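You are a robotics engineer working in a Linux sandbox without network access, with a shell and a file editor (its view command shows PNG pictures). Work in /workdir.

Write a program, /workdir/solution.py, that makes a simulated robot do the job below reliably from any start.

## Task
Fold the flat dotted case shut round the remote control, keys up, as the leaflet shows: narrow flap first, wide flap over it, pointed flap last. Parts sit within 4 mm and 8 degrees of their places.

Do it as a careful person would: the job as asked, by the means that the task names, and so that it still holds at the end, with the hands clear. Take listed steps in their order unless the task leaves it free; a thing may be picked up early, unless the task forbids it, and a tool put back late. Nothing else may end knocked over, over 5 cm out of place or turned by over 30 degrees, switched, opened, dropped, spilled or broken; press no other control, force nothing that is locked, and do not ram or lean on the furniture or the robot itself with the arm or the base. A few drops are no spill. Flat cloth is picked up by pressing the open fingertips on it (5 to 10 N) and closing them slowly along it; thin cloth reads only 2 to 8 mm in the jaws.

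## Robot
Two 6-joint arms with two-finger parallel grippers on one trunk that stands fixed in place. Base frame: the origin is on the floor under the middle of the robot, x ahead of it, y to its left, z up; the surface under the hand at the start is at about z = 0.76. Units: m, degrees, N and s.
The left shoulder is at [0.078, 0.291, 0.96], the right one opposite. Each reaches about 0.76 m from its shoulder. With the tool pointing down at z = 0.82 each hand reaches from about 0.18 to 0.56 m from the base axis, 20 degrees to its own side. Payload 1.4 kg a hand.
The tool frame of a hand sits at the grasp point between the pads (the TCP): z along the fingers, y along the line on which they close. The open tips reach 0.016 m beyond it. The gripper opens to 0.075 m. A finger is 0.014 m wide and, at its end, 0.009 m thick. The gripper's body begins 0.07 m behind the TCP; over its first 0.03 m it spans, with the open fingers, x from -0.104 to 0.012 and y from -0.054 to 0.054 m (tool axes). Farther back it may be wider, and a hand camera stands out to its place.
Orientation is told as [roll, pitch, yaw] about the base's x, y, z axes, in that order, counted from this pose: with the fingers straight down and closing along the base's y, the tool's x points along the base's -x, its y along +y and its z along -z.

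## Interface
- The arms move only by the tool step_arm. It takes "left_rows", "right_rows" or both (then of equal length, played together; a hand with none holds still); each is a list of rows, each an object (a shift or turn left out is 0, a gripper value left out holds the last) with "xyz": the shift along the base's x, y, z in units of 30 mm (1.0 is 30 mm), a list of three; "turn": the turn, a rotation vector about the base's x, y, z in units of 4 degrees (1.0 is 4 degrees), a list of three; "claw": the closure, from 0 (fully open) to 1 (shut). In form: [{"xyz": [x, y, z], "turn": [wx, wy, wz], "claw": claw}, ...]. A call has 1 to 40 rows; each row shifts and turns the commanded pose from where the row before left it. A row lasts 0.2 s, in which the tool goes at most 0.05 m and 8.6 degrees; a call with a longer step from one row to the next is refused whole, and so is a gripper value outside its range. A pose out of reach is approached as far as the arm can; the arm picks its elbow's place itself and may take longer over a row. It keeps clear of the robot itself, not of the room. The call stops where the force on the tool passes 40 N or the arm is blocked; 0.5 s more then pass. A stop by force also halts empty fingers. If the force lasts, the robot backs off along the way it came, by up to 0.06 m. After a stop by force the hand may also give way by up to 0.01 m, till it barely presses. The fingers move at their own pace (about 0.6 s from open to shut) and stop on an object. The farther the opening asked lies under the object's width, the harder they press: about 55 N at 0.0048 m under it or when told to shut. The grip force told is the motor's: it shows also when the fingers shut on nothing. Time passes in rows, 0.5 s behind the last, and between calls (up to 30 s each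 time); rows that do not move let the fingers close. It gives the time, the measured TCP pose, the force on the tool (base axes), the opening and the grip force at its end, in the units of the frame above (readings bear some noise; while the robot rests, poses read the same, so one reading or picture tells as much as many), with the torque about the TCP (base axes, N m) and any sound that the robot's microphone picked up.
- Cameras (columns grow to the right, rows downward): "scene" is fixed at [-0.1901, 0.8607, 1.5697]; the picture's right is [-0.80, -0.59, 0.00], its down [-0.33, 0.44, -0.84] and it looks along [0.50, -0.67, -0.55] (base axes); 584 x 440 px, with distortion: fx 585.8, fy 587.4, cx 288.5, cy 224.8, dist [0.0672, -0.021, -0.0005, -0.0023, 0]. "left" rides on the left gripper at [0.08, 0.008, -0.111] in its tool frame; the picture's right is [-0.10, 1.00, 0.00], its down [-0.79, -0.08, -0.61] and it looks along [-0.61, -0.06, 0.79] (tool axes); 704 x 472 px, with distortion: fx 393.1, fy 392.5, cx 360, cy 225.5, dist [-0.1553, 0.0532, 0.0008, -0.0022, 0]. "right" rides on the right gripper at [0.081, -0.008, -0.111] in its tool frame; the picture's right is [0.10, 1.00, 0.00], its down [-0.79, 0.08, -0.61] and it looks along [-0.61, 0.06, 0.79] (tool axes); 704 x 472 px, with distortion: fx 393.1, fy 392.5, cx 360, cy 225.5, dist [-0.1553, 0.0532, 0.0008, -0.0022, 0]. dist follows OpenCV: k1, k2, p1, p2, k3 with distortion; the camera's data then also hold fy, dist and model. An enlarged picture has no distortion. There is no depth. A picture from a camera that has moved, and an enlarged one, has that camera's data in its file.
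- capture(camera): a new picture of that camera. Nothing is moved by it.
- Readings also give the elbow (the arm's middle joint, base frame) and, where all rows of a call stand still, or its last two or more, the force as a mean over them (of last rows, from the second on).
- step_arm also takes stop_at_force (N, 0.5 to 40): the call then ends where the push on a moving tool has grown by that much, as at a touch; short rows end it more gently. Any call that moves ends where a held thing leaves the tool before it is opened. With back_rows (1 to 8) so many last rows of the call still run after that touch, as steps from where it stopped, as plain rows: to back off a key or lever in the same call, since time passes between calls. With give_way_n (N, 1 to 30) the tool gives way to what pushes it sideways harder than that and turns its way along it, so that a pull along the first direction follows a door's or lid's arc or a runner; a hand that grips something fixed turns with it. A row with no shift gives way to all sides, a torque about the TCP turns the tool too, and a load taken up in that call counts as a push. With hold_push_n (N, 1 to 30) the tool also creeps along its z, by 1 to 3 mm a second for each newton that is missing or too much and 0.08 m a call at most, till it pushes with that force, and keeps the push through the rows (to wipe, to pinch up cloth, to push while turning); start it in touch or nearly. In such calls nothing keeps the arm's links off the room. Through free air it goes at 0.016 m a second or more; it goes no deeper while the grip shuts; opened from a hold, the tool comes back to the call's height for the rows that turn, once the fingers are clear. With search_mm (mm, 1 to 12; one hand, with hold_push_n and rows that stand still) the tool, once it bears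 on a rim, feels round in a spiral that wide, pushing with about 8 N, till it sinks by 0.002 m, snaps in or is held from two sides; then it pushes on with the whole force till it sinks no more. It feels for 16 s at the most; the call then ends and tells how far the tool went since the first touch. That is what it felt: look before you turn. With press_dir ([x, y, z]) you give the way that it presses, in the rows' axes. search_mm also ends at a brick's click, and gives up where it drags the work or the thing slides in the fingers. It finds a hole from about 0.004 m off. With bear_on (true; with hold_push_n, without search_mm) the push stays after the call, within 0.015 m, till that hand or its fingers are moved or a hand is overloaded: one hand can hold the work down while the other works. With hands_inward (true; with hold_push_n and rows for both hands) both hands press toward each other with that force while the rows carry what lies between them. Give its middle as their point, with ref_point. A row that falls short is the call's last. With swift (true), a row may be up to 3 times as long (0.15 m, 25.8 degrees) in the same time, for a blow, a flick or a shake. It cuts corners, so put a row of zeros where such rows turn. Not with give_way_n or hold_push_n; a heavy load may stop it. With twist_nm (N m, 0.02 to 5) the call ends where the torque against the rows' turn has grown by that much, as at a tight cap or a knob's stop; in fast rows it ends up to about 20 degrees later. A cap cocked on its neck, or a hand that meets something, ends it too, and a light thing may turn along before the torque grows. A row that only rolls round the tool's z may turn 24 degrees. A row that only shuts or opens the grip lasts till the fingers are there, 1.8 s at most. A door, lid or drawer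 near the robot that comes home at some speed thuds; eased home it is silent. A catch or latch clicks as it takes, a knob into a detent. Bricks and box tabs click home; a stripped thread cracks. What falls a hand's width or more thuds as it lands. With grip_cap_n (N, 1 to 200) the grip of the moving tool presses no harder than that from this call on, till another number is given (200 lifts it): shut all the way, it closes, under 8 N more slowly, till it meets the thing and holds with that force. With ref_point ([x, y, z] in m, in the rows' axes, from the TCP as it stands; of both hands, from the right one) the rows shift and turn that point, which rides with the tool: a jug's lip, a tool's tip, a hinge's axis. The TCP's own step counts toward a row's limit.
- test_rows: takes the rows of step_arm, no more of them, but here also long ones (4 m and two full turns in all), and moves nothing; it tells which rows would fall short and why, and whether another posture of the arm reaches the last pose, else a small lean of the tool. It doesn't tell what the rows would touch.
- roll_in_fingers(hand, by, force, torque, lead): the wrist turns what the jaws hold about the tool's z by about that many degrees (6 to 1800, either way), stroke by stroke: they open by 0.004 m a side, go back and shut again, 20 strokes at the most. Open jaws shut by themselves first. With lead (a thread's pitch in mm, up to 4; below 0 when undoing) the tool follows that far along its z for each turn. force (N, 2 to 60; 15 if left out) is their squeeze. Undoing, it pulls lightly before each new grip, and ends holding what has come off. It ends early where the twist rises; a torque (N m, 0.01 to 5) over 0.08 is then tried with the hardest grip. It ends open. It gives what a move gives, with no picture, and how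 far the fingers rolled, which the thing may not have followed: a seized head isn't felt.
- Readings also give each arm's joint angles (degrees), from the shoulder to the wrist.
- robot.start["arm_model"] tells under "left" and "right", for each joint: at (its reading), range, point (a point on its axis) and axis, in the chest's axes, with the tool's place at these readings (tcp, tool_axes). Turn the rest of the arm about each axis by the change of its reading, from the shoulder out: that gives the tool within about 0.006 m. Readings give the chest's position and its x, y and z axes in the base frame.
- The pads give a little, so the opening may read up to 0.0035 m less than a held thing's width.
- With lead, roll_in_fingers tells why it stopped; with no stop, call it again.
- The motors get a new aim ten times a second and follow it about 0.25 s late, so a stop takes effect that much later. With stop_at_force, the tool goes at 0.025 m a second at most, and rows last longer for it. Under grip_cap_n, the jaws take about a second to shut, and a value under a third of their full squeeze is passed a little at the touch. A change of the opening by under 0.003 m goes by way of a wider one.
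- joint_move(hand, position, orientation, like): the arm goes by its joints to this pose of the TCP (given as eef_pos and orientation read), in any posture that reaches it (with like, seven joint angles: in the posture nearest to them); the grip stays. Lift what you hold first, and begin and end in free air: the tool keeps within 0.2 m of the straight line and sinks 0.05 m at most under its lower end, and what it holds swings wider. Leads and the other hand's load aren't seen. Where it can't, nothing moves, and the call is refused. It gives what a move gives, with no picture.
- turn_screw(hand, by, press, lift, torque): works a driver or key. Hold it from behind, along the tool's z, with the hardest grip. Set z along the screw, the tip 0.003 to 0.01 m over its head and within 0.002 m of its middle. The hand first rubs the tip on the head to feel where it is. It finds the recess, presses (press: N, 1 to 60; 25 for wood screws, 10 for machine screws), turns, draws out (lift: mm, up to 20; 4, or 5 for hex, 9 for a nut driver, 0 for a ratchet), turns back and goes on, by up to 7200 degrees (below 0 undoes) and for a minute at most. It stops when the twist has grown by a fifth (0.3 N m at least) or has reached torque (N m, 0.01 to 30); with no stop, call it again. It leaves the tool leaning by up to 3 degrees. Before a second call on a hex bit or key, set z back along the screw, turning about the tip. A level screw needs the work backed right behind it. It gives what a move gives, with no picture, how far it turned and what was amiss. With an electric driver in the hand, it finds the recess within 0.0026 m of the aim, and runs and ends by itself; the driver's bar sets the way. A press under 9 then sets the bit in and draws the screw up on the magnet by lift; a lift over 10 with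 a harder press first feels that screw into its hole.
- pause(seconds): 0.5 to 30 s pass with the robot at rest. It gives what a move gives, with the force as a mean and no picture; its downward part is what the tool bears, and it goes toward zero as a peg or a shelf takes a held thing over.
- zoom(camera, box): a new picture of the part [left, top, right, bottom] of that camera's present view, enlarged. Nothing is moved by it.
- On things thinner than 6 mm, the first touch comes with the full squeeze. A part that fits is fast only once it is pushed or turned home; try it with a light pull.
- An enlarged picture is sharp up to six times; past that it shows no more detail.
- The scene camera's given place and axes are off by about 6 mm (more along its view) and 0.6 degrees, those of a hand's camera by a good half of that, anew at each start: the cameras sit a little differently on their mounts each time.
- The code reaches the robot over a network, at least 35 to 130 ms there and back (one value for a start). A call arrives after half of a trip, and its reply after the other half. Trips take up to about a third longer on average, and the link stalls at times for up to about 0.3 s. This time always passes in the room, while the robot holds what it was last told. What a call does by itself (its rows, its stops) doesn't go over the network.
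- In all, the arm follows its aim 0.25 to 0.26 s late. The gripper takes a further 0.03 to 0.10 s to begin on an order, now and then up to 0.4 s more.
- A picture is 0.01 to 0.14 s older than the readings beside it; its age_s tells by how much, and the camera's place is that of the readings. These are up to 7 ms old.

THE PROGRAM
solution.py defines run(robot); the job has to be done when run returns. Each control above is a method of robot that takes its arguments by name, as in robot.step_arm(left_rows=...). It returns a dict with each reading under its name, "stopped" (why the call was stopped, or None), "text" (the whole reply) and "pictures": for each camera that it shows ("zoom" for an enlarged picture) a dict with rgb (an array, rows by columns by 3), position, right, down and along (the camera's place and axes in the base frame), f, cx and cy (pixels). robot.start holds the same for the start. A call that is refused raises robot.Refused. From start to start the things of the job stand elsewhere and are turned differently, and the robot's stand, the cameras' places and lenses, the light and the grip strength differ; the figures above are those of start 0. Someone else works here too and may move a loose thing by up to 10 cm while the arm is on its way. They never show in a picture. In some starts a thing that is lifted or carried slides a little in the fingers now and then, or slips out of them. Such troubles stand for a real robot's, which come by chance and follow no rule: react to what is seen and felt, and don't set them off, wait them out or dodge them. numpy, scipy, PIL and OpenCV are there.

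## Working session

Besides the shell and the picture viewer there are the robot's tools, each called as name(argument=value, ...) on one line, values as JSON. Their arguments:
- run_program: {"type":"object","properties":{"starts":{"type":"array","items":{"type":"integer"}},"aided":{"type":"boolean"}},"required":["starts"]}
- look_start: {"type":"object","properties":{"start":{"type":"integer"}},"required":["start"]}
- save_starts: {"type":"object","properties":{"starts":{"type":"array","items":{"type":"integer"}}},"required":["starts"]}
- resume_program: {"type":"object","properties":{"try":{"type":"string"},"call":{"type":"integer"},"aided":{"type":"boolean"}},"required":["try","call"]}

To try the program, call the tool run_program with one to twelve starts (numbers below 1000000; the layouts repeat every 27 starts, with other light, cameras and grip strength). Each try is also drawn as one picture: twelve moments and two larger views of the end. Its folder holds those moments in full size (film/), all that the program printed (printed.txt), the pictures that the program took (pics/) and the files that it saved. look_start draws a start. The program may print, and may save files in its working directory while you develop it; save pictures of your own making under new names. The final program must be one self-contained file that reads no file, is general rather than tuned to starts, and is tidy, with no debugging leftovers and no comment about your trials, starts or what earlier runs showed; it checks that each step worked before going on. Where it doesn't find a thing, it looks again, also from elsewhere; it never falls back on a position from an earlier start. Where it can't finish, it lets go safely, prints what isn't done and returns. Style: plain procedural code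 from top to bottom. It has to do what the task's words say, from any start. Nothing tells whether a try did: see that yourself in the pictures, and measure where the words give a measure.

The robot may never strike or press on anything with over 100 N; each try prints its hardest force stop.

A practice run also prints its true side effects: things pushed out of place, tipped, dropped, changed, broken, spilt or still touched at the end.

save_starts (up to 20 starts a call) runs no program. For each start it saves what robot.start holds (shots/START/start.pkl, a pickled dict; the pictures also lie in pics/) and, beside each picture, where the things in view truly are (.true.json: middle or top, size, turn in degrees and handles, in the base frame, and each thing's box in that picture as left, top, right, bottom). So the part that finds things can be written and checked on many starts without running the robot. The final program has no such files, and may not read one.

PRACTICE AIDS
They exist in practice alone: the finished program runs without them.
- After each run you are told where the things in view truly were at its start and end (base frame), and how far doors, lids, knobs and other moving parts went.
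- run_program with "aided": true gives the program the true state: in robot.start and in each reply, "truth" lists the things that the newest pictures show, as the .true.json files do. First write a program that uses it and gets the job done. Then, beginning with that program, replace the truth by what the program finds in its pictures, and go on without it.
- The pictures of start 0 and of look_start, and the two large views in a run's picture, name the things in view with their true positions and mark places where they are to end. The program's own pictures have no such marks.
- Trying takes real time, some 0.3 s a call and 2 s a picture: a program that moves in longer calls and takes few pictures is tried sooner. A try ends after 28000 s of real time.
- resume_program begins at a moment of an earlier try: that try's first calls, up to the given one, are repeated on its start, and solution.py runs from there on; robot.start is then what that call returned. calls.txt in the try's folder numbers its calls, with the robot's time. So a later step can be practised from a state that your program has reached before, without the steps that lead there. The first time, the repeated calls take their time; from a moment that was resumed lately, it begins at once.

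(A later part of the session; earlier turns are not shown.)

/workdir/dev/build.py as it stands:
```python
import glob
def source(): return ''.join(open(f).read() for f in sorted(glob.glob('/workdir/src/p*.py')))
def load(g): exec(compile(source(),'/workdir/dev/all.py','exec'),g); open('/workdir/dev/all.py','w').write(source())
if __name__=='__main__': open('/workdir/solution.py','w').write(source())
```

```bash
cd /workdir && cat src/p6*.py; cat dev/wrapper.py; cat dev/S dev/C dev/ed.py dev/show.py dev/pushes.py
```

```text
# ---------------------------------------------------------------- the job

def survey():
    """Find the leaflet and the case, and let each hand learn from several views of the case how far it is off."""
    pic = take_picture("scene")
    st.present = [LEAFLET_BODY]
    find_on_table(pic, LEAFLET, [LEAFLET_BODY], leaflet_layers(pic), np.arange(90, 271, 3), 0.008)
    st.present = PANELS + [LEAFLET_BODY]
    find_on_table(pic, CASE, PANELS, case_layers(pic), np.arange(0, 360, 6), 0.007)
    for hand in SIDE:
        park(hand)
    pic = take_picture("scene")
    result = fit(pic, st.present, st.x)
    if result.share > 0.55:
        adopt(result)
    note_free_table(pic)
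    for hand in SIDE:
        seen = []
        for distance in (0.33, 0.25, 0.25, 0.3):
            seen.append(look_at_case([hand], distance, seen))
    assume_on_table(REMOTE, (0.53, -0.18), 0, 0.1, 90)
    look_at_remote()


def tries(count, failure):
    yield from range(count)
    raise Trouble(failure)


def bring_remote_in_reach(make_plans=remote_grips):
    for _ in tries(5, "the remote stays out of reach"):
        if REMOTE_BODY not in st.present or best_plan(make_plans()):
            return
        rake()
        find_remote()


def place_case():
    goal = choose_place()
    for attempt in tries(7, "the case can't be pulled to where the hands reach all round it"):
        off = norm(st.x[CASE[:2]] - goal[:2]) + abs(wrap(st.x[CASE[5]] - goal[2])) / 500
        if off < 0.012 or off < 0.03 and awkwardness(st.x[CASE[PLANAR]]) < awkwardness(goal) + 0.3:
            return
        drag(goal)


def lay_remote():
    for attempt in tries(9, "the remote does not get to its place in the case"):
        find_remote()
        off = np.r_[(st.x[REMOTE] - st.x[CASE])[:3] @ euler(st.x[CASE[3:]]) - UP * FLOOR, wrap(st.x[REMOTE[5]] - st.x[CASE[5]])]
        if (abs(off) < [0.002 + 0.00015 * attempt, 0.002, 0.003, 1.6]).all():
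            st.remote_in = True
            assume(REMOTE, [off[0], off[1], FLOOR, 0, 0, off[3]], [0.001, 0.001, 0.0002, 0.1, 0.1, 0.5])
            return
        bring_remote_in_reach(remote_plans)
        carry_remote()


def raise_halfway(flap):
    """Lift the flap and lead it up until its side can be pushed."""
    side = HINGE[flap][0]
    for _ in tries(7, "the %s does not stay up" % NAME[side]):
        if elevation(flap) < 58:
            push(flap, 74, 0.012)
        elif angle(side) < 38 or elevation(flap) < 88:
            carry(flap, 55, [110, 100])
        else:
            return


def stand(panel, aim):
    """Push a panel up by its rim. Upright fingers that reach down to the table then square it: they can't push it too far."""
    for attempt in tries(6, "the %s does not stand" % NAME[panel]):
        if angle(panel) >= 85:
            return
        if angle(panel) < 66:
            push(panel, aim, 0.005, bite=(0.002 + 0.001 * attempt) * (angle(panel) < 40), leans=(15, 25, 5, 35))
        else:
            push(panel, 90, LENGTH[panel], bite=0, last=0.004 + 0.001 * attempt, leans=[1])


def lay_down(flap, last, avoid=()):
    side = HINGE[flap][0]
    for attempt in tries(5, "the %s does not lie flat" % NAME[flap]):
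        if angle(side) < 80:
            stand(side, 88)
        if min(angle(flap) + 90, elevation(flap) + 3) > 176 or elevation(flap) > 178:
            return
        push(flap, min(angle(side), 90) + 90, 0.02 if flap == POINTED_FLAP else 0.012, last=last + 0.0005 * attempt,
             slide=0.004 + 0.006 * (angle(flap) < 40), leans=(0, 10, 20, -10, 30), avoid=avoid)


def stand_sides():
    """Stand both long sides up, the narrow flap leaning in and the wide flap held open for it."""
    raise_halfway(NARROW_FLAP)
    for _ in tries(7, "the wide side does not rise with its flap open"):
        if elevation(WIDE_FLAP) < 58:
            push(WIDE_FLAP, 72, 0.012)
        elif not 45 < angle(WIDE_SIDE) < 99 or angle(WIDE_FLAP) > 26:
            carry(WIDE_FLAP, 62, [72, 82])
        else:
            break
    stand(WIDE_SIDE, 90)
    raise_halfway(NARROW_FLAP)
    stand(NARROW_SIDE, 86)


def shut_narrow_flap():
    for _ in tries(4, "the narrow side leans in"):
        lay_down(NARROW_FLAP, 0.0, [WIDE_FLAP])
        if angle(NARROW_SIDE) < 94.5:
            return
        push(NARROW_FLAP, elevation(NARROW_FLAP), 0.028, bite=0.0015, last=0.0015, avoid=[WIDE_FLAP],
             slide=0.001 + LENGTH[NARROW_SIDE] * np.radians(angle(NARROW_SIDE) - 90))


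def shut_wide_flap():
    lay_down(WIDE_FLAP, 0.001)
    squeeze()
    lay_down(WIDE_FLAP, 0.001)


def stand_ends():
    stand(SHORT_END, 97)
    raise_halfway(POINTED_FLAP)
    stand(HEAD_END, 97)


def shut_pointed_flap():
    lay_down(POINTED_FLAP, 0.001)


def check_shut():
    """Look at the case from two sides and go over the folds again if one of them is off."""
    for _ in tries(3, "a fold is still off"):
        look_at_case(["left"], panel=SHORT_END)
        look_at_case(["right"], panel=HEAD_END)
        off = np.array([angle(panel) - 90 for panel in (NARROW_SIDE, WIDE_SIDE, WIDE_FLAP, SHORT_END, HEAD_END, POINTED_FLAP)])
        if abs(off).max() < 6.5:
            return
        if abs(off[:3]).max() >= 6.5:
            shut_wide_flap()
        stand_ends()
        shut_pointed_flap()


def let_go():
    """Put down what a hand holds, open it and lift it clear."""
    for hand in SIDE:
        p, R = tool_now(hand)
        rows = lambda shift: [{"xyz": list(shift / 8 / 0.03)}] * 8
        if st.holding == hand:
            play_rows(hand, rows(UP * (TABLE_Z + TIP - p[2])), stop_at_force=8)
        if st.holding == hand or p[2] < summit(st.x) + TIP:
            set_jaws(hand, opening_now(hand) + 0.014)
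            play_rows(hand, rows(-R[:, 2] * 0.03) + rows(UP * 0.05))
            st.arm[hand].command = forward(hand, read_joints(hand, st.reply))
    st.holding = None
    jostled(st.x, metres=0.01, degrees=5)


def regroup():
    """After a setback, look at the case anew and pull it to a better place if it lies badly."""
    look_at_case(SIDE)
    if awkwardness(st.x[CASE[PLANAR]]) > 1.3:
        place_case()


def carry_out(step):
    for attempt in range(3):
        try:
            if attempt and step is not survey:
                regroup()
            step()
            return True
        except (Trouble, st.robot.Refused) as setback:
            print("Setback:", setback)
            let_go()
    return False


def run(robot):
    start_up(robot)
    steps = [survey, bring_remote_in_reach, place_case, lay_remote, stand_sides, shut_narrow_flap, shut_wide_flap,
             stand_ends, shut_pointed_flap, check_shut]
    while steps and carry_out(steps[0]):
        steps.pop(0)
    print("Not done: " + ", ".join(step.__name__.replace("_", " ") for step in steps) if steps else "The case is shut.")
import sys; sys.path.insert(0,'/workdir/dev')
import build,hook,traceback; build.load(globals())
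real_run=run
def run(robot):
    spy=hook.install(globals(),robot,['look_at_remote','rake','drag','carry_remote','push','carry','squeeze','choose_place']); spy.verbose=1
    try:
        real_run(spy)
    except Exception: spy.log(traceback.format_exc())
    spy.save()
#!/usr/bin/env python3
# one-paragraph summary per run: dev/S prefix
import sys,glob,re
for d in sorted(glob.glob('/workdir/runs/'+sys.argv[1]+'*'),key=lambda d:int(d.split('start')[1])):
    try: L=open(d+'/log.txt').read().split('\n')
    except: continue
    out=[]; T=None; E=None; t=''; cur=None; nF=0
    idx={'narrow side':(0,1),'narrow flap':(0,1),'wide side':(2,3),'wide flap':(2,3),'short end':(4,),'head end':(5,6),'pointed flap':(5,6)}
    def close():
        if cur is None: return
        a=(T or E or '').split()
        if cur[0] in('push','carry'): out.append(cur[0][0]+''.join(w[0] for w in cur[1].split()).upper()+':'+'/'.join(a[1+i] for i in idx[cur[1]]))
        elif cur[0]=='squeeze': out.append('sq:'+'/'.join(a[1:5]))
        elif cur[0]=='carry_remote': out.append('CR:'+(a[11] if len(a)>11 else '?').replace(',t0',''))
        elif cur[0]!='look_at_remote': out.append(cur[0][:5])
    for l in L:
        m=re.search(r'\bT( -?[\dna]+){7} c \S+ r \S+',l)
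        if m: T=m.group(0)
        m=re.search(r'\bE( -?\d+){7} c \S+( r \S+)?',l)
        if m: E=m.group(0)
        if ' False ' in l: out.append('?'+l.split()[1][0])
        m=re.match(r'#(\d+) t(\d+) > (\w+) ?([a-z]+ [a-z]+)?',l)
        if m: close(); cur=(m.group(3),m.group(4)); t=f'#{m.group(1)} {m.group(2)}s'
        if l.startswith('PRINT') and 'is shut' not in l or ' ! ' in l or 'Error' in l: out.append('['+l.strip()[:110]+']')
    close(); print(d[14:],t,' '.join(out)); print('   END',T,'|',E)
#!/usr/bin/env python3
# compact log: dev/C prefix [from-pattern] ; drops move lines whose true state did not change
import sys,subprocess,re
t=subprocess.run(['/workdir/dev/L']+sys.argv[1:2],capture_output=True,text=True).stdout
last=None; L=t.split('\n'); print(L[0]); L=L[1:]
if len(sys.argv)>2:
    i=next((i for i,l in enumerate(L) if re.search(sys.argv[2],l)),0); L=L[i:]
if len(sys.argv)>3:
    i=next((i for i,l in enumerate(L) if re.search(sys.argv[3],l)),len(L)); L=L[:i+1]
for l in L:
    m=re.match(r'  #(\d+) ([lr]) (\d+) (T.*) F (.*)',l)
    if m:
        if m.group(4)==last: continue
        last=m.group(4)
    if l.startswith(('    ~','  File "/workdir/dev/hook','    ^')) or re.match(r'\s+[~^]+$',l): continue
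    if ' | ' in l:
        a,b=l.split(' | '); l=a if b==last else l; last=b
    print(l.replace(',762,',',').replace(',t0',''))
import glob
def sub(a,b,f=None):
    fs=[f] if f else [g for g in sorted(glob.glob('/workdir/src/p*.py')) if a in open(g).read()]
    assert len(fs)==1,(fs,a)
    s=open(fs[0]).read(); assert s.count(a)==1,(s.count(a),a); open(fs[0],'w').write(s.replace(a,b))
def redo(start,end,new):
    """replace from start up to (not including) end"""
    fs=[g for g in sorted(glob.glob('/workdir/src/p*.py')) if start in open(g).read()]; assert len(fs)==1,(fs,start)
    s=open(fs[0]).read(); assert s.count(start)==1,start; a=s.index(start); b=s.index(end,a+len(start)) if end else len(s); open(fs[0],'w').write(s[:a]+new+s[b:])
exec(open('/workdir/dev/ld.py').read())
import time
ims=[]
for a in sys.argv[1:]:
    d,n=a.split(':'); pic=load(glob.glob(f'/workdir/runs/{d.replace("_","_start")}/p{int(n):03d}.pkl')[0])
    parts=PANELS+[REMOTE_BODY]*remote_shows()
    r=fit(pic,parts,st.x); c=colour_clues(pic); im=overlay(pic,r)
    if c:
        eye,axes=camera_pose(pic,r.x); rays=c.rays@axes.T
        col,_,own=cast(eye,rays,frames(r.x),st.present); N=np.isin(own,PANELS).sum()+100
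        t=time.time(); rf=refolded(pic,c,r.x); t=time.time()-t
        print(a,f'{r.share:.2f}',' '.join(f'{c.costs[col==k,k].sum()/N:.2f}' for k in range(5)),'mis %.2f %.2f'%misfit(pic,c,r.x),r.x[CREASES].round(),'refold',rf[CREASES].round(),'%.2f %.2f'%misfit(pic,c,rf),f'{t:.1f}s true',pic.angles.round())
        for p,k in zip(project(pic,(eye,axes),eye+rays),c.costs[np.arange(len(col)),col]):
            if k>0.35: cv2.circle(im,tuple(int(v) for v in p),1,(255,0,255),-1)
    ims.append(im)
cv2.imwrite('/tmp/a.png',mont(ims,2,560))
exec(open('/workdir/dev/ld.py').read())
import re
rows=[]
for d in sorted(f for p in sys.argv[1:] for f in glob.glob(f'/workdir/runs/{p}*')):
    try: L=open(d+'/log.txt').read().split('\n')
    except: continue
    cur=None
    for l in L:
        m=re.match(r'#\d+ t\d+ > push (narrow side|wide side) ([\d.]+)',l)
        if m: cur=dict(p=m.group(1),aim=float(m.group(2)),d=d[14:]); continue
        if re.match(r'#\d+ t\d+ >',l): cur=None
        m=re.search(r'\bE(( -?\d+){7}) c (\S+)',l)
        if m: E=np.array(m.group(1).split(),float); C=np.array(m.group(3).split(','),float)
        m=re.search(r'\bT(( -?[\dna]+){7}) c (\S+)',l)
        if m: T=np.array(m.group(1).split(),float)
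        if not cur: continue
        m=re.search(r'plan .*: (\w+) ease.* q \[(.*)\]',l)
        if m:
            cur['h']=m.group(1); R=forward(cur['h'],np.array(m.group(2).split(),float))[1]
            out=spin(UP*(C[2]+(90 if 'wide' in cur['p'] else -90)))[:,0]; cur['o']=out@R; cur['T0']=T.copy(); cur['E0']=E.copy()
        m=re.search(r'miss\(case axes\) \[(.*)\]',l)
        if m and 'o' in cur:
            miss=np.array(m.group(1).split(),float); k=2 if 'wide' in cur['p'] else 0
            short=miss[1]*(1 if k else -1); Lh=(27.3 if k else 23.4)-5
            print(f"{cur['d']:12s} {cur['p'][:4]} {cur['h'][0]} out(tool) {np.round(cur['o'],2).tolist()} from {cur['T0'][k]:.0f}(E{cur['E0'][k]:.0f}) aim {cur['aim']:.0f} got {T[k]:.0f} short {short:.1f} dz {miss[2]:.1f} syst {np.radians(T[k]-cur['aim'])*(Lh+miss[2])+short:.1f}")
            cur=None
```

```bash
cd /workdir && ls runs | tr '\n' ' '; echo; for p in 028 029 030 033; do dev/S $p; done; cat dev/hook.py dev/ld.py dev/L
```

```text
002_start1 004_start1 005_start4 006_start25 007_start4 008_start4 009_start18 010_start18 011_start5 012_start16 012_start20 012_start44 013_start13 013_start19 014_start19 015_start23 016_start23 017_start23 018_start23 019_start23 020_start23 021_start23 022_start23 023_start23 024_start0 024_start1 025_start0 025_start1 026_start0 026_start1 027_start0 027_start1 028_start4 028_start5 029_start2 029_start3 029_start6 029_start7 029_start8 029_start9 030_start10 030_start11 030_start12 030_start14 030_start15 030_start17 031_start11 032_start11 033_start11 033_start14 033_start16 033_start18 033_start19 033_start21 
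028_start4 #202 792s choos drag CR:-0,-2,4,0 pNF:0/73 cNF:56/52 pWF:-0/68 cWF:70/23 pWS:93/23 pNS:91/53 pNF:91/90 cWF:89/35 pWF:93/88 sq:91/90/92/88 pSE:91 pPF:7/71 cPF:51/59 pHE:91/59 pPF:91/89
   END T 92 91 92 89 91 91 89 c 337,37,762,-56,t0 r 0,-1,4,0,t0 | E 89 89 89 87 92 91 89 c 339,41,305 r 0.4,-1.9,3.4,0.4
028_start5 #262 1026s ?r choos drag CR:4,1,4,0 CR:-4,-3,4,0 pNF:0/70 cNF:56/54 pWF:0/71 ?c ?c ?c ?c cWF:63/29 pWS:83/29 pWS:85/29 pNS:93/54 pNF:93/91 cWF:79/70 pWF:80/96 sq:94/90/91/90 pSE:88 pPF:6/70 cPF:56/53 pHE:91/53 pPF:90/90
   END T 94 90 90 90 89 90 90 c 431,70,762,-125,t0 r -4,-1,4,0,t0 | E 94 88 86 91 91 90 90 c 423,68,234 r -5.0,-1.7,3.5,0.6
029_start2 #258 1089s choos drag drag CR:0,0,4,0 CR:-1,1,4,-1 pNF:0/71 cNF:60/39 pWF:0/67 cWF:67/26 pWS:72/26 pWS:84/26 pWS:91/26 pNS:91/40 pNF:95/88 pWF:91/89 sq:99/85/90/90 pSE:91 pPF:1/73 cPF:58/52 pHE:91/52 pPF:91/90
   END T 99 85 90 90 90 91 90 c 412,169,762,-136,t0 r -1,1,4,0,t0 | E 90 90 87 91 91 90 88 c 407,163,223 r -1.2,1.6,3.1,-0.3
029_start3 #167 908s choos drag CR:-4,-1,4,0 CR:1,-1,4,0 pNF:0/74 cNF:44/64 pWF:-0/66 cWF:57/35 ?c ?c ?c ?c ?c [PRINT Setback: the plan to lead the wide flap keeps changing] cWF:57/35 ?c ?c ?c ?c ?c [PRINT Setback: the plan to lead the wide flap keeps changing] cWF:57/35 ?c ?c ?c ?c ?c [PRINT Setback: the plan to lead the wide flap keeps changing] [PRINT Not done: stand sides, shut narrow flap, shut wide flap, stand ends, shut pointed flap, check shut] cWF:57/35
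   END T 43 64 57 35 14 10 13 c 418,100,762,-134,t0 r 1,-1,4,0,t0 | E 41 67 57 35 13 10 13 c 424,96,225 r 1.8,-1.5,2.9,-0.3
029_start6 #246 911s ?r ?r choos drag drag CR:-1,1,4,0 pNF:10/65 cNF:36/69 cNF:44/66 pWF:0/73 cWF:68/22 pWS:84/22 pWS:90/22 pNS:83/67 pNS:84/67 pNF:84/100 pWF:94/87 sq:92/92/90/90 pSE:8 pPF:11/65 cPF:49/60 pHE:90/60 [PRINT Setback: a fold is still off] [PRINT Setback: a fold is still off] [PRINT Setback: a fold is still off] [PRINT Not done: check shut] pPF:91/90
   END T 92 92 90 90 8 91 90 c 403,-35,762,37,t0 r -0,1,4,1,t0 | E 92 95 89 91 97 95 88 c 394,-36,37 r -1.2,1.0,3.2,0.2
029_start7 #290 1084s ?r choos drag CR:2,1,4,0 pNF:1/77 cNF:41/67 pWF:-0/62 cWF:59/32 cWF:52/41 cWF:60/34 cWF:62/29 cWF:63/29 [PRINT Setback: the wide side does not rise with its flap open] cWF:63/29 pWS:80/29 pWS:82/29 pWS:89/29 pNS:83/68 pNF:83/99 pWF:92/88 sq:97/87/90/90 pSE:90 pPF:0/75 cPF:57/52 pHE:91/52 pPF:91/90
   END T 97 87 90 90 90 91 90 c 453,88,762,-140,t0 r 3,2,4,0,t0 | E 88 93 88 90 95 90 90 c 443,91,221 r 1.5,1.5,3.0,0.4
029_start8 #284 1077s choos drag CR:0,3,4,1 ?c ?r CR:0,3,4,1 CR:1,-0,4,0 pNF:-0/68 cNF:51/59 pWF:0/69 cWF:56/36 cWF:66/24 pWS:79/24 pWS:80/24 pWS:88/24 pNS:90/60 pNF:91/92 pWF:92/89 sq:92/92/91/90 pSE:91 pPF:1/78 cPF:48/61 pHE:91/61 pPF:91/89
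   END T 92 92 91 90 91 91 89 c 453,59,762,137,t0 r 1,-1,4,0,t0 | E 92 91 89 90 92 92 88 c 445,49,136 r 0.4,0.5,3.2,0.1
029_start9 #211 898s choos drag CR:4,1,4,-1 CR:1,1,4,-1 pNF:0/65 cNF:47/62 pWF:0/68 cWF:75/18 pWS:82/24 pNS:85/62 pNF:86/91 pWF:84/90 sq:94/90/91/90 pSE:89 pPF:12/72 cPF:57/51 pHE:91/51 pPF:91/89
   END T 94 90 91 90 89 91 89 c 474,-11,762,-134,t0 r 2,1,4,0,t0 | E 96 89 87 90 92 91 89 c 460,-13,226 r 1.6,1.6,3.1,-0.6
030_start10 #231 1168s ?r ?r choos drag CR:198,185,1,75 ?r ?r CR:2,2,4,0 pNF:2/75 cNF:48/58 pWF:0/69 cWF:53/27 pWS:87/36 pNS:86/58 pNF:87/97 pWF:90/90 sq:89/95/90/90 pSE:88 pPF:9/68 cPF:51/58 pHE:91/58 pPF:91/89
   END T 89 95 90 90 89 91 89 c 437,61,762,-136,t0 r 3,1,4,0,t0 | E 89 93 88 91 90 91 88 c 430,52,223 r 1.8,2.6,3.1,-0.1
030_start11 #196 1005s choos drag CR:-2,-0,4,-1 CR:0,4,4,-1 CR:1,1,4,-1 pNF:0/67 cNF:46/64 pWF:0/71 cWF:58/21 pWS:91/32 pNS:85/65 pNS:98/65 pNF:99/83 [PRINT Setback: no hand can reach to fold the narrow flap] pNF:99/83 [PRINT Setback: no hand can reach to fold the narrow flap] pNF:99/83 [PRINT Setback: no hand can reach to fold the narrow flap] [PRINT Not done: shut narrow flap, shut wide flap, stand ends, shut pointed flap, check shut] pNF:99/83
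   END T 99 83 75 105 10 10 13 c 341,10,762,56,t0 r 1,1,4,-1,t0 | E 100 80 70 108 12 11 11 c 342,13,56 r 0.7,1.0,3.2,-0.4
030_start12 #244 1661s choos drag CR:3,0,4,0 CR:2,-1,4,-1 pNF:2/74 cNF:53/46 pWF:-0/60 cWF:44/37 cWF:56/24 pWS:75/24 pWS:85/24 pWS:94/24 pNS:88/46 pNF:90/91 pWF:97/83 sq:91/91/92/88 pSE:91 pPF:2/75 cPF:60/48 pHE:91/48 pPF:91/89
   END T 91 92 92 89 91 91 89 c 415,155,762,-138,t0 r 1,-1,4,0,t0 | E 93 89 89 89 91 91 89 c 416,157,222 r 0.5,-0.7,2.7,-0.9
030_start14 #331 1290s choos drag CR:-2,-3,4,0 CR:-2,-0,4,0 CR:0,1,4,-1 pNF:-0/64 cNF:48/60 pWF:-0/67 cWF:54/25 pWS:81/25 pWS:98/25 pNS:82/61 pNS:86/61 pNF:86/90 pWF:62/98 pWF:62/102 pWF:63/104 pWF:65/105 [PRINT Setback: the wide flap does not lie flat] pWF:70/105 sq:93/90/88/92 pSE:91 pPF:8/67 cPF:53/55 pHE:91/55 pPF:91/89
   END T 94 90 89 92 91 91 89 c 375,34,762,56,t0 r 1,1,4,0,t0 | E 87 96 88 91 89 91 88 c 389,27,55 r -0.4,0.5,3.1,-0.6
030_start15 #270 1311s ?r choos drag CR:-3,2,4,0 CR:0,-3,4,-1 CR:-2,0,4,0 CR:-2,-1,4,0 pNF:0/72 cNF:40/69 cNF:51/58 pWF:-0/71 cWF:57/24 pWS:84/34 pNS:92/58 pNF:92/92 pWF:88/91 sq:92/92/90/91 pSE:91 pPF:4/72 cPF:58/51 pHE:91/51 pPF:91/89
   END T 92 92 90 91 91 91 89 c 428,71,762,-143,t0 r -1,-2,4,0,t0 | E 95 90 86 92 92 90 89 c 424,62,215 r -1.4,-1.2,3.0,0.4
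030_start17 #288 1408s ?r ?r rake ?r ?r choos drag CR:3,2,4,-1 [#89 ! stopped in row 8 (right hand): the held thing left the tool; the commanded pose is now the measured one ] CR:3,2,4,0 CR:3,1,4,0 pNF:0/78 cNF:48/59 pWF:-0/66 cWF:55/26 pWS:84/33 pWS:84/33 pWS:85/33 pNS:78/59 pNS:91/59 pNF:91/92 pWF:87/93 sq:91/92/90/90 pSE:91 pPF:1/74 cPF:49/62 pHE:91/62 pPF:91/89
   END T 91 93 90 90 91 91 89 c 354,6,762,-61,t0 r 3,1,4,1,t0 | E 91 92 88 88 91 90 91 c 338,9,301 r 2.7,1.2,3.0,0.3
033_start11 #237 977s choos drag CR:-100,-218,1,71 CR:3,3,4,0 CR:-2,-6,4,0 CR:0,1,4,0 pNF:-0/68 cNF:48/62 pWF:0/73 cWF:57/15 pWS:22/100 pWS:78/99 pWS:90/98 pNS:75/62 pNS:85/62 pNS:93/80 [PRINT Setback: no hand can reach to fold the narrow flap] pNF:93/80 [PRINT Setback: no hand can reach to fold the narrow flap] pNF:93/80 [PRINT Setback: no hand can reach to fold the narrow flap] [PRINT Not done: shut narrow flap, shut wide flap, stand ends, shut pointed flap, check shut] pNF:93/80
   END T 93 80 82 105 13 8 13 c 369,69,762,72,t0 r 1,1,4,0,t0 | E 96 64 81 99 13 10 12 c 370,71,72 r 0.5,-0.2,3.1,0.1
033_start14 #429 1514s ?c choos drag CR:-7,-1,4,-1 CR:-0,4,4,0 CR:1,3,4,-1 CR:0,-3,4,0 CR:-1,-2,4,-1 pNF:0/56 pNF:0/72 cNF:48/61 pWF:-0/67 cWF:53/18 pWS:90/28 pNS:83/62 pNS:102/61 pNF:102/76 pNF:103/80 pNF:104/79 pNF:104/79 pNF:104/79 [PRINT Setback: the narrow side leans in] pNF:98/83 pNF:96/87 pNF:97/87 pNF:97/87 [PRINT Setback: the narrow side leans in] pNF:97/87 pNF:97/87 pNF:97/87 pNF:97/87 [PRINT Setback: the narrow side leans in] [PRINT Not done: shut narrow flap, shut wide flap, stand ends, shut pointed flap, check shut] pNF:97/87
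   END T 97 87 90 28 14 7 12 c 423,0,762,131,t0 r -2,1,4,0,t0 | E 96 87 91 28 16 8 10 c 439,-11,130 r -2.0,-0.5,3.2,-0.4
033_start16 #262 1044s rake choos drag CR:1,-0,4,0 pNF:12/62 cNF:53/57 pWF:-0/65 cWF:60/13 pWS:81/15 pWS:94/15 pNS:84/57 pNS:98/60 pNF:98/85 pNF:98/85 pNF:99/85 pNF:99/85 [PRINT Setback: the narrow side leans in] pNF:99/85 pNF:98/85 pNF:98/85 pNF:98/85 [PRINT Setback: the narrow side leans in] pNF:97/86 pNF:96/87 pNF:97/87 pNF:97/87 [PRINT Setback: the narrow side leans in] [PRINT Not done: shut narrow flap, shut wide flap, stand ends, shut pointed flap, check shut] pNF:96/87
   END T 96 87 94 16 13 11 14 c 362,-44,762,55,t0 r 1,-0,4,0,t0 | E 96 87 95 14 13 13 11 c 371,-41,414 r 1.5,0.0,3.1,0.2
033_start18 #338 1401s ?r choos drag ?r CR:72,249,1,-63 pNF:5/70 cNF:47/63 pWF:0/69 ?c cWF:61/12 pWS:72/15 pWS:79/20 pWS:79/20 pWS:92/20 pNS:90/63 pNF:90/85 pNF:99/84 pNF:99/84 pNF:101/81 pNF:101/82 [PRINT Setback: the narrow side leans in] pNF:102/81 pNF:102/81 pNF:103/78 pNF:104/78 [PRINT Setback: the narrow side leans in] pNF:104/78 pNF:103/78 pNF:100/78 pNF:100/83 pNF:104/78 [PRINT Setback: the narrow side leans in] [PRINT Not done: shut narrow flap, shut wide flap, stand ends, shut pointed flap, check shut] pNF:100/78
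   END T 100 78 92 20 13 8 12 c 385,85,762,-119,t0 r 2,1,4,0,t0 | E 101 77 91 21 14 10 10 c 397,89,242 r 1.1,1.9,3.1,-0.2
033_start19 #266 1094s choos drag CR:1,2,4,0 pNF:-0/69 cNF:49/60 pWF:0/68 cWF:49/23 pWS:81/27 pWS:105/27 pNS:71/59 pNF:72/105 pNS:91/93 pNS:91/93 pWF:90/91 sq:91/93/90/91 pSE:91 pPF:7/66 cPF:58/50 pHE:91/50 pPF:91/89 [PRINT Setback: a fold is still off] [PRINT Setback: a fold is still off] [PRINT Setback: a fold is still off] [PRINT Not done: check shut] sq:91/92/90/90
   END T 91 92 90 90 90 91 89 c 455,24,762,-150,t0 r 1,-2,4,0,t0 | E 94 93 87 92 100 90 90 c 446,21,209 r 0.8,-0.3,3.0,0.1
033_start21 #250 1018s ?r ?r choos drag CR:-2,-1,4,0 pNF:11/62 cNF:42/66 pWF:-0/56 pWF:-0/70 cWF:67/7 pWS:85/9 pNS:85/67 pNF:87/93 pWF:94/86 sq:90/93/92/89 pSE:64 pPF:2/89 cPF:57/52 pHE:91/52 pPF:91/89 pSE:64 pSE:91
   END T 90 94 91 89 91 91 89 c 470,5,762,-131,t0 r 0,1,4,0,t0 | E 91 106 89 90 91 91 89 c 460,-6,228 r -0.8,1.1,3.0,-0.5
import sys,pickle,time,traceback,copy; sys.path.insert(0,'/workdir/dev')
import numpy as np, build
np.set_printoptions(precision=1,suppress=True,linewidth=200)
NAMES=['narrow side','narrow flap','wide side','wide flap','short end','head end','pointed flap']
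class Spy:
    def __init__(s,r,g):
        s.r=r; s.g=g; s.start=r.start; s.Refused=r.Refused; s.n=0; s.truth={}; s.f=open('log.txt','w'); s.note(r.start); s.verbose=0; s.t0=time.time()
    def log(s,*a): print(*a,file=s.f,flush=True)
    def note(s,r):
        for t in r.get('truth',[]) or []: s.truth[t['name']]=t
    def angles(s): return np.array([s.truth.get('remote case '+n,{}).get('now',np.nan) for n in NAMES])
    def case(s):
        import data; return data.true_x(s.truth)
    def state(s):
        if 'red dotted remote case' not in s.truth: return ''
        t=s.truth['red dotted remote case']; x=s.case(); r=s.truth.get('remote control',{})
        return 'T '+' '.join(f'{a:.0f}' for a in s.angles())+f" c {x[0]*1000:.0f},{x[1]*1000:.0f},{t['centre'][2]*1000:.0f},{x[5]:.0f},t{t['tilt']} r {x[13]*1000:.0f},{x[14]*1000:.0f},{x[15]*1000:.0f},{(x[18]+90)%180-90:.0f},t{r.get('tilt')}"
    def __getattr__(s,k):
        def call(**kw):
            r=getattr(s.r,k)(**kw); s.n+=1; s.note(r)
            ex=[l for l in r['text'].split('\n') if not l.startswith(('time_s','left_','right_','chest')) and 'joints allow' not in l and l.strip()]
            if ex and k=='step_arm' or r.get('stopped'): s.log(f'  #{s.n} !',r.get('stopped'),ex)
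            if s.verbose and k=='step_arm':
                h='left' if 'left_rows' in kw else 'right'; s.log(f'  #{s.n}',h[0],len(kw[h+'_rows']),s.state(),'F',np.array(r[h+'_force']).round(),f"w {r[h+'_grip_width']*1000:.1f}")
            if k in('capture','zoom'):
                st=s.g['st']; pickle.dump(dict(name=kw['camera'],pic=list(r['pictures'].values())[0],reply={a:b for a,b in st.reply.items() if a not in('pictures','truth')},st={a:copy.deepcopy(b) for a,b in vars(st).items() if a not in('robot','reply','pics','pic')},truth=dict(s.truth)),open(f'p{s.n:03d}.pkl','wb'))
            return r
        return call
    def est(s):
        g=s.g; st=g['st']; x=st.x; R=g['euler'](x[3:6]); Rr,at=g['frames'](x)[8]; rel=(at-x[:3])@R*1000
        out='E '+' '.join(f'{a:.0f}' for a in x[6:13])+f' c {x[0]*1000:.0f},{x[1]*1000:.0f},{x[5]:.0f}'
        if 8 in st.present: out+=f" r {rel[0]:.1f},{rel[1]:.1f},{rel[2]:.1f},{(g['heading'](Rr[:,0])-x[5]+180)%360-180:.1f}"
        return out
    def save(s,name='state'):
        pickle.dump({a:b for a,b in vars(s.g['st']).items() if a not in('robot',)}|dict(truth=s.truth,reply={a:b for a,b in s.g['st'].reply.items() if a!='pictures'}),open(f'{name}.pkl','wb'))
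def install(g,robot,names=()):
    spy=Spy(robot,g); seen={}
    def wrapf(n,f):
        def w(*a,**k):
            spy.log(f'#{spy.n} t{time.time()-spy.t0:.0f} > {n}',*[g['NAME'][b] if isinstance(b,int) and i==0 else b for i,b in enumerate(a) if isinstance(b,(str,int,float,np.ndarray))])
            return f(*a,**k)
        return w
    def wrapm(n,f):
        def w(pic,*a,**k):
            seen.clear(); seen['fits']=0; t0=time.time(); r=f(pic,*a,**k); res=seen.get('r'); ex=''
            if n=='match_case':
                c=g['colour_clues'](pic); ex="mis %.2f"%g['misfit'](pic,c,g['st'].x)[0] if c else ''
            spy.log(f'#{spy.n}',n[6:],pic.name[0],r,f'{res.share:.2f} n{res.met.sum():.0f}' if res else '',ex,f"f{seen['fits']}",spy.est(),'|',spy.state())
            return r
        return w
    ad=g['adopt']; fe=g['fit_edges']
    def adopt(r): seen['r']=r; ad(r)
    def fit_edges(*a): seen['fits']=seen.get('fits',0)+1; return fe(*a)
    g['adopt']=adopt; g['fit_edges']=fit_edges
    for n in names: g[n]=wrapf(n,g[n])
    for n in('match_case','match_remote'): g[n]=wrapm(n,g[n])
    gl=g['glide']
    def glide(hand,poses,*a,**k):
        r=gl(hand,poses,*a,**k)
        if k.get('free') is False and spy.verbose: spy.log('     miss(case axes)',(g['tool_now'](hand)[0]-poses[-1][0])@g['euler'](g['st'].x[3:6])*1000)
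        return r
    g['glide']=glide
    g['print']=lambda *a:(spy.log('PRINT',*a),print(*a))
    ap=g['approach']
    def approach(mk,what,*a,**k):
        p=ap(mk,what,*a,**k)
        spy.log(f'   plan {what}: {p.hand} ease {p.ease:.2f} cost {p.cost:.2f} q',g['inverse'](p.hand,*p.poses[1]).round()); return p
    g['approach']=approach
    return spy
import sys,pickle,glob; sys.path.insert(0,'/workdir/dev')
import build,data; from mont import mont
build.load(globals())
np.set_printoptions(precision=1,suppress=True,linewidth=200)
def load(f):
    d=pickle.load(open(f,'rb')); vars(st).update(d['st']); st.reply=d['reply']
    pic=picture_from(d['name'],d['pic'],d['reply']); pic.raw=d['pic']['rgb']; pic.truth=d['truth']
    pic.angles=np.array([d['truth'].get('remote case '+n,{}).get('now',np.nan) for n in NAME[1:]])
    return pic
def classes(pic): return (np.dstack([pic.blue,(1-pic.blue-pic.red).clip(0,1)*pic.light,pic.red])*255*(0.3+0.7*pic.clear[...,None])).astype(np.uint8)
def load_state(f): vars(st).update(pickle.load(open(f,'rb')))
def overlay(pic,r,im=None):
    im=pic.raw[...,::-1].copy() if im is None else im
    if hasattr(r,'edges'):
        uv=project(pic,camera_pose(pic,r.x),placed(frames(r.x),r.edges.owner,r.edges.local))
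        for p,h in zip(uv,r.hits): cv2.circle(im,tuple(int(v) for v in p.round()),1 if h else 2,(0,255,0) if h else (0,255,255),-1)
    return im
import json,table
class FakeRobot:
    def __init__(s,n): s.start=pickle.load(open(f'/workdir/shots/{n}/start.pkl','rb'))
def shot(n,name='scene'):
    r=FakeRobot(n); start_up(r); pic=picture_from(name,r.start['pictures'][name],r.start); pic.raw=r.start['pictures'][name]['rgb']; pic.truth=table.truth(n); return pic
def wire(pic,x,parts,im,col=(0,255,0),s=1):
    poses=frames(x)
    for part in parts:
        P=SOLIDS[part].points; uv=project(pic,camera_pose(pic,x),placed(poses,np.full(len(P),part),P))
        for p in uv: cv2.circle(im,tuple(int(v) for v in (p*s).round()),1,col,-1)
    return im
#!/bin/bash
d=$(ls -d /workdir/runs/* | tail -1); [ -n "$1" ] && d=$(ls -d /workdir/runs/$1* | tail -1); echo $d; cat $d/log.txt
```

```bash
cd /workdir && dev/C 033_start14 'carry_remote' 'push narrow flap' | cut -c1-190
```

```text
/workdir/runs/033_start14
#43 t279 > carry_remote
  #44 r 7 T 12 14 8 14 14 12 14 c 409,-11,130 r -244,-89,1,-83 F [-1.  0.  1.] w 65.9
#45 case r None  mis 0.15 f1 E 11 13 9 13 13 14 14 c 426,-20,129 r -242.9,-91.0,0.1,-82.6
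#45 remote r True 1.00 n37  f1 E 11 13 9 13 13 14 14 c 426,-20,128 r -243.2,-90.9,-0.1,-82.7
   plan pick up the remote: right ease 0.24 cost 0.72 q [ 10.  67.  50.  32.  70. -30.]
  #51 r 5 T 12 14 8 14 14 12 14 c 409,-11,130 r -244,-89,-0,-83 F [ 0. -0.  0.] w 45.3
  #52 r 40 T 12 14 8 14 14 12 14 c 409,-11,130 r -10,125,42,-84,t1 F [ 1.  0. -2.] w 45.3
  #53 r 34 T 12 14 8 14 14 12 14 c 409,-11,130 r -10,2,44,-1,t2 F [-1. -0. -1.] w 45.3
     miss(case axes) [-3.4755  0.7103 -3.2673]
  #54 r 6 T 12 14 8 14 14 12 14 c 409,-11,130 r -8,1,18,-1,t2 F [-1. -1. -0.] w 45.3
  #56 r 6 T 12 14 8 14 14 12 14 c 409,-11,130 r -6,0,6,-1,t2 F [-1. -2.  0.] w 45.3
  #57 r 2 T 12 13 8 14 14 12 14 c 409,-11,130 r -7,-1,6,-1,t2 F [-0. -0. -1.] w 45.3
  #58 r 2 T 12 13 8 14 14 12 14 c 409,-11,130 r -6,-1,6,-1,t2 F [ 0. -1. -0.] w 45.3
  #61 r 2 T 12 13 8 14 14 12 14 c 409,-11,130 r -7,-1,4,-1 F [-0.  0.  0.] w 58.3
#62 t356 > look_at_remote
#64 case r True 0.94 n150 mis 0.02 f2 E 13 12 8 12 13 12 14 c 426,-17,128 r -1.3,0.7,3.0,0.1
#64 remote r True 0.89 n50  f1 E 12 12 8 12 13 12 14 c 425,-16,128 r -5.8,-0.9,3.1,-0.7
#64 t371 > carry_remote
#66 case r True 0.99 n116 mis 0.01 f2 E 12 12 8 12 13 13 14 c 425,-17,129 r -5.8,-0.9,3.1,-0.8
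#66 remote r True 0.95 n41  f7 E 12 12 8 12 13 13 14 c 425,-17,129 r -3.9,-0.6,1.5,-0.3
   plan pick up the remote: right ease 1.00 cost 0.00 q [ 43.  53.  73.  53.  90. -86.]
  #67 r 12 T 0 13 2 14 14 12 14 c 409,-11,130 r -7,-1,4,-1 F [0. 0. 1.] w 65.9
  #68 r 2 T -0 13 1 13 14 12 14 c 409,-11,130 r -7,-1,4,-1 F [-1. -0.  3.] w 65.8
  #69 r 5 T 0 13 0 14 14 12 13 c 409,-11,130 r -6,0,4,-1 F [0. 1. 1.] w 45.8
  #70 r 8 T 0 13 0 13 14 11 13 c 409,-11,130 r -2,6,39,-1,t2 F [ 1.  1. -0.] w 45.8
     miss(case axes) [  1.4026   5.7147 -10.8152]
  #71 r 5 T 0 13 0 13 14 11 13 c 409,-11,130 r -0,6,15,-1,t1 F [-0. -1. -1.] w 45.8
  #73 r 6 T 0 13 -0 13 14 11 13 c 409,-11,130 r 0,6,5,-1,t3 F [ 0. -1. -1.] w 45.8
  #74 r 2 T 0 13 -0 13 14 11 13 c 409,-11,130 r 1,2,6,-1,t2 F [-1. -1. -0.] w 45.8
  #78 r 2 T 0 13 0 13 14 11 13 c 409,-11,130 r 1,2,4,-1 F [-0.  1. -0.] w 58.2
  #79 r 7 T 0 13 0 13 14 11 13 c 409,-11,130 r -0,4,4,0 F [ 0. -0. -0.] w 58.2
#79 t441 > look_at_remote
#81 case r True 0.91 n146 mis 0.02 f2 E 1 12 3 10 13 12 14 c 425,-17,128 r 0.6,-0.5,3.0,0.2
#81 remote r True 0.94 n51  f1 E 1 12 3 10 13 12 14 c 425,-17,128 r 0.3,3.2,3.1,-0.3
#81 t449 > carry_remote
#83 case r True 0.90 n95 mis 0.01 f1 E 1 12 2 10 13 12 14 c 424,-17,128 r 0.3,3.2,3.1,-0.4
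#83 remote r True 0.95 n39  f1 E 1 12 2 11 13 12 14 c 424,-17,128 r 0.1,3.5,3.4,-0.2
   plan pick up the remote: right ease 1.00 cost 0.00 q [ 43.  52.  75.  53.  90. -85.]
  #85 r 2 T 0 13 -0 13 14 11 13 c 409,-11,130 r -0,4,4,0 F [0. 0. 2.] w 65.9
  #89 r 5 T 0 13 0 13 14 11 13 c 408,-12,130 r -0,1,4,0 F [ 1.  0. -0.] w 45.5
  #90 r 8 T 0 13 0 13 14 11 13 c 408,-12,130 r -0,3,43,0,t1 F [-1. -1. -1.] w 45.5
     miss(case axes) [-0.2185  4.3761 -7.3268]
  #91 r 5 T 0 13 0 13 14 11 13 c 408,-12,130 r 1,3,16,0,t1 F [ 0. -0. -1.] w 45.5
  #93 r 6 T 0 13 -0 13 14 11 13 c 408,-12,130 r 1,3,5,0,t2 F [-1. -1. -0.] w 45.5
  #94 r 2 T 0 13 -0 13 14 11 13 c 408,-12,130 r 1,3,5,-1,t1 F [-0. -0. -1.] w 45.5
  #95 r 2 T 0 13 -0 13 14 11 13 c 408,-12,130 r 1,2,5,-1,t1 F [-1. -0. -0.] w 45.5
  #98 r 2 T 0 13 0 13 14 11 13 c 408,-12,130 r 1,2,4,-1 F [ 0. -0.  0.] w 58.1
  #99 r 7 T 0 13 0 13 14 11 13 c 408,-12,130 r 1,3,4,-1 F [ 0. -0. -0.] w 58.1
#99 t508 > look_at_remote
#101 case r True 0.92 n156 mis 0.02 f2 E 0 12 2 9 13 11 13 c 424,-19,128 r 1.0,-0.4,3.0,0.1
#101 remote r True 0.98 n54  f1 E 0 12 2 9 13 11 13 c 424,-18,128 r 1.3,2.7,3.1,-0.3
#101 t517 > carry_remote
#103 case r True 0.93 n96 mis 0.01 f2 E 0 12 2 10 12 11 13 c 424,-18,128 r 1.3,2.7,3.1,-0.4
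#103 remote r True 0.88 n36  f1 E -0 12 2 10 12 11 13 c 424,-18,128 r 1.2,2.9,3.3,-0.2
   plan pick up the remote: right ease 1.00 cost 0.00 q [ 43.  52.  75.  53.  90. -85.]
  #108 r 5 T -0 13 0 13 14 11 13 c 408,-12,130 r 1,2,4,0 F [-0. -1.  0.] w 45.3
  #109 r 8 T -0 13 0 13 14 11 13 c 408,-12,130 r 2,-3,45,0 F [-1. -1. -2.] w 45.3
     miss(case axes) [-0.8577 -1.5996 -2.218 ]
  #110 r 6 T -0 13 0 13 14 11 13 c 408,-12,130 r 2,-3,19,0 F [-0. -0. -1.] w 45.3
  #112 r 5 T -0 13 0 13 14 11 13 c 408,-12,130 r 1,-2,7,0 F [-0. -1. -1.] w 45.3
  #113 r 2 T -0 13 0 13 14 11 13 c 408,-12,130 r 0,-3,7,0,t1 F [-1.  1. -1.] w 45.3
  #117 r 2 T 0 13 0 13 14 11 13 c 408,-12,130 r 0,-3,4,0 F [-1. -0. -0.] w 58.2
#118 t569 > look_at_remote
#120 case r True 0.88 n146 mis 0.02 f2 E -1 13 2 9 12 10 13 c 424,-19,128 r 0.1,-0.3,3.0,0.1
#120 remote r True 1.00 n56  f1 E -1 13 2 9 12 10 13 c 423,-19,128 r 1.0,-2.6,3.1,0.2
#120 t580 > carry_remote
#122 case r True 0.92 n101 mis 0.01 f2 E -1 13 2 10 12 11 13 c 423,-19,128 r 1.0,-2.6,3.1,0.1
#122 remote r True 0.98 n42  f7 E -1 13 2 10 12 11 13 c 423,-19,128 r 3.7,-2.3,0.7,0.5
   plan pick up the remote: right ease 1.00 cost 0.00 q [ 44.  53.  74.  53.  90. -85.]
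  #128 r 5 T 0 13 -0 13 14 11 13 c 408,-12,130 r 1,-2,4,0 F [-0. -0. -1.] w 45.4
  #129 r 8 T 0 13 -0 13 14 11 13 c 408,-12,130 r 2,-1,45,0 F [ 1.  0. -0.] w 45.4
     miss(case axes) [-0.3425 -1.0871 -2.8424]
  #130 r 6 T 0 13 -0 13 14 11 13 c 408,-12,130 r 1,-2,21,0 F [-0.  0. -0.] w 45.4
  #132 r 7 T 0 13 -0 13 14 11 13 c 408,-12,130 r -2,-1,6,-1 F [ 1.  1. -1.] w 45.4
  #133 r 2 T 0 13 -0 13 14 11 13 c 408,-12,130 r -2,-1,7,-1 F [-1. -1. -2.] w 45.4
  #134 r 2 T 0 13 1 13 14 11 13 c 408,-12,130 r -1,-2,4,-1 F [-0.  0. -0.] w 58.5
#135 t639 > look_at_remote
#137 case r True 0.85 n144 mis 0.02 f1 E -1 13 2 9 12 10 13 c 424,-19,128 r 0.4,0.1,3.1,0.1
#137 remote r True 1.00 n56  f1 E -1 13 2 9 12 10 13 c 423,-19,128 r -1.6,-1.4,3.1,-0.4
#137 t646 > push narrow flap 74 0.012
```

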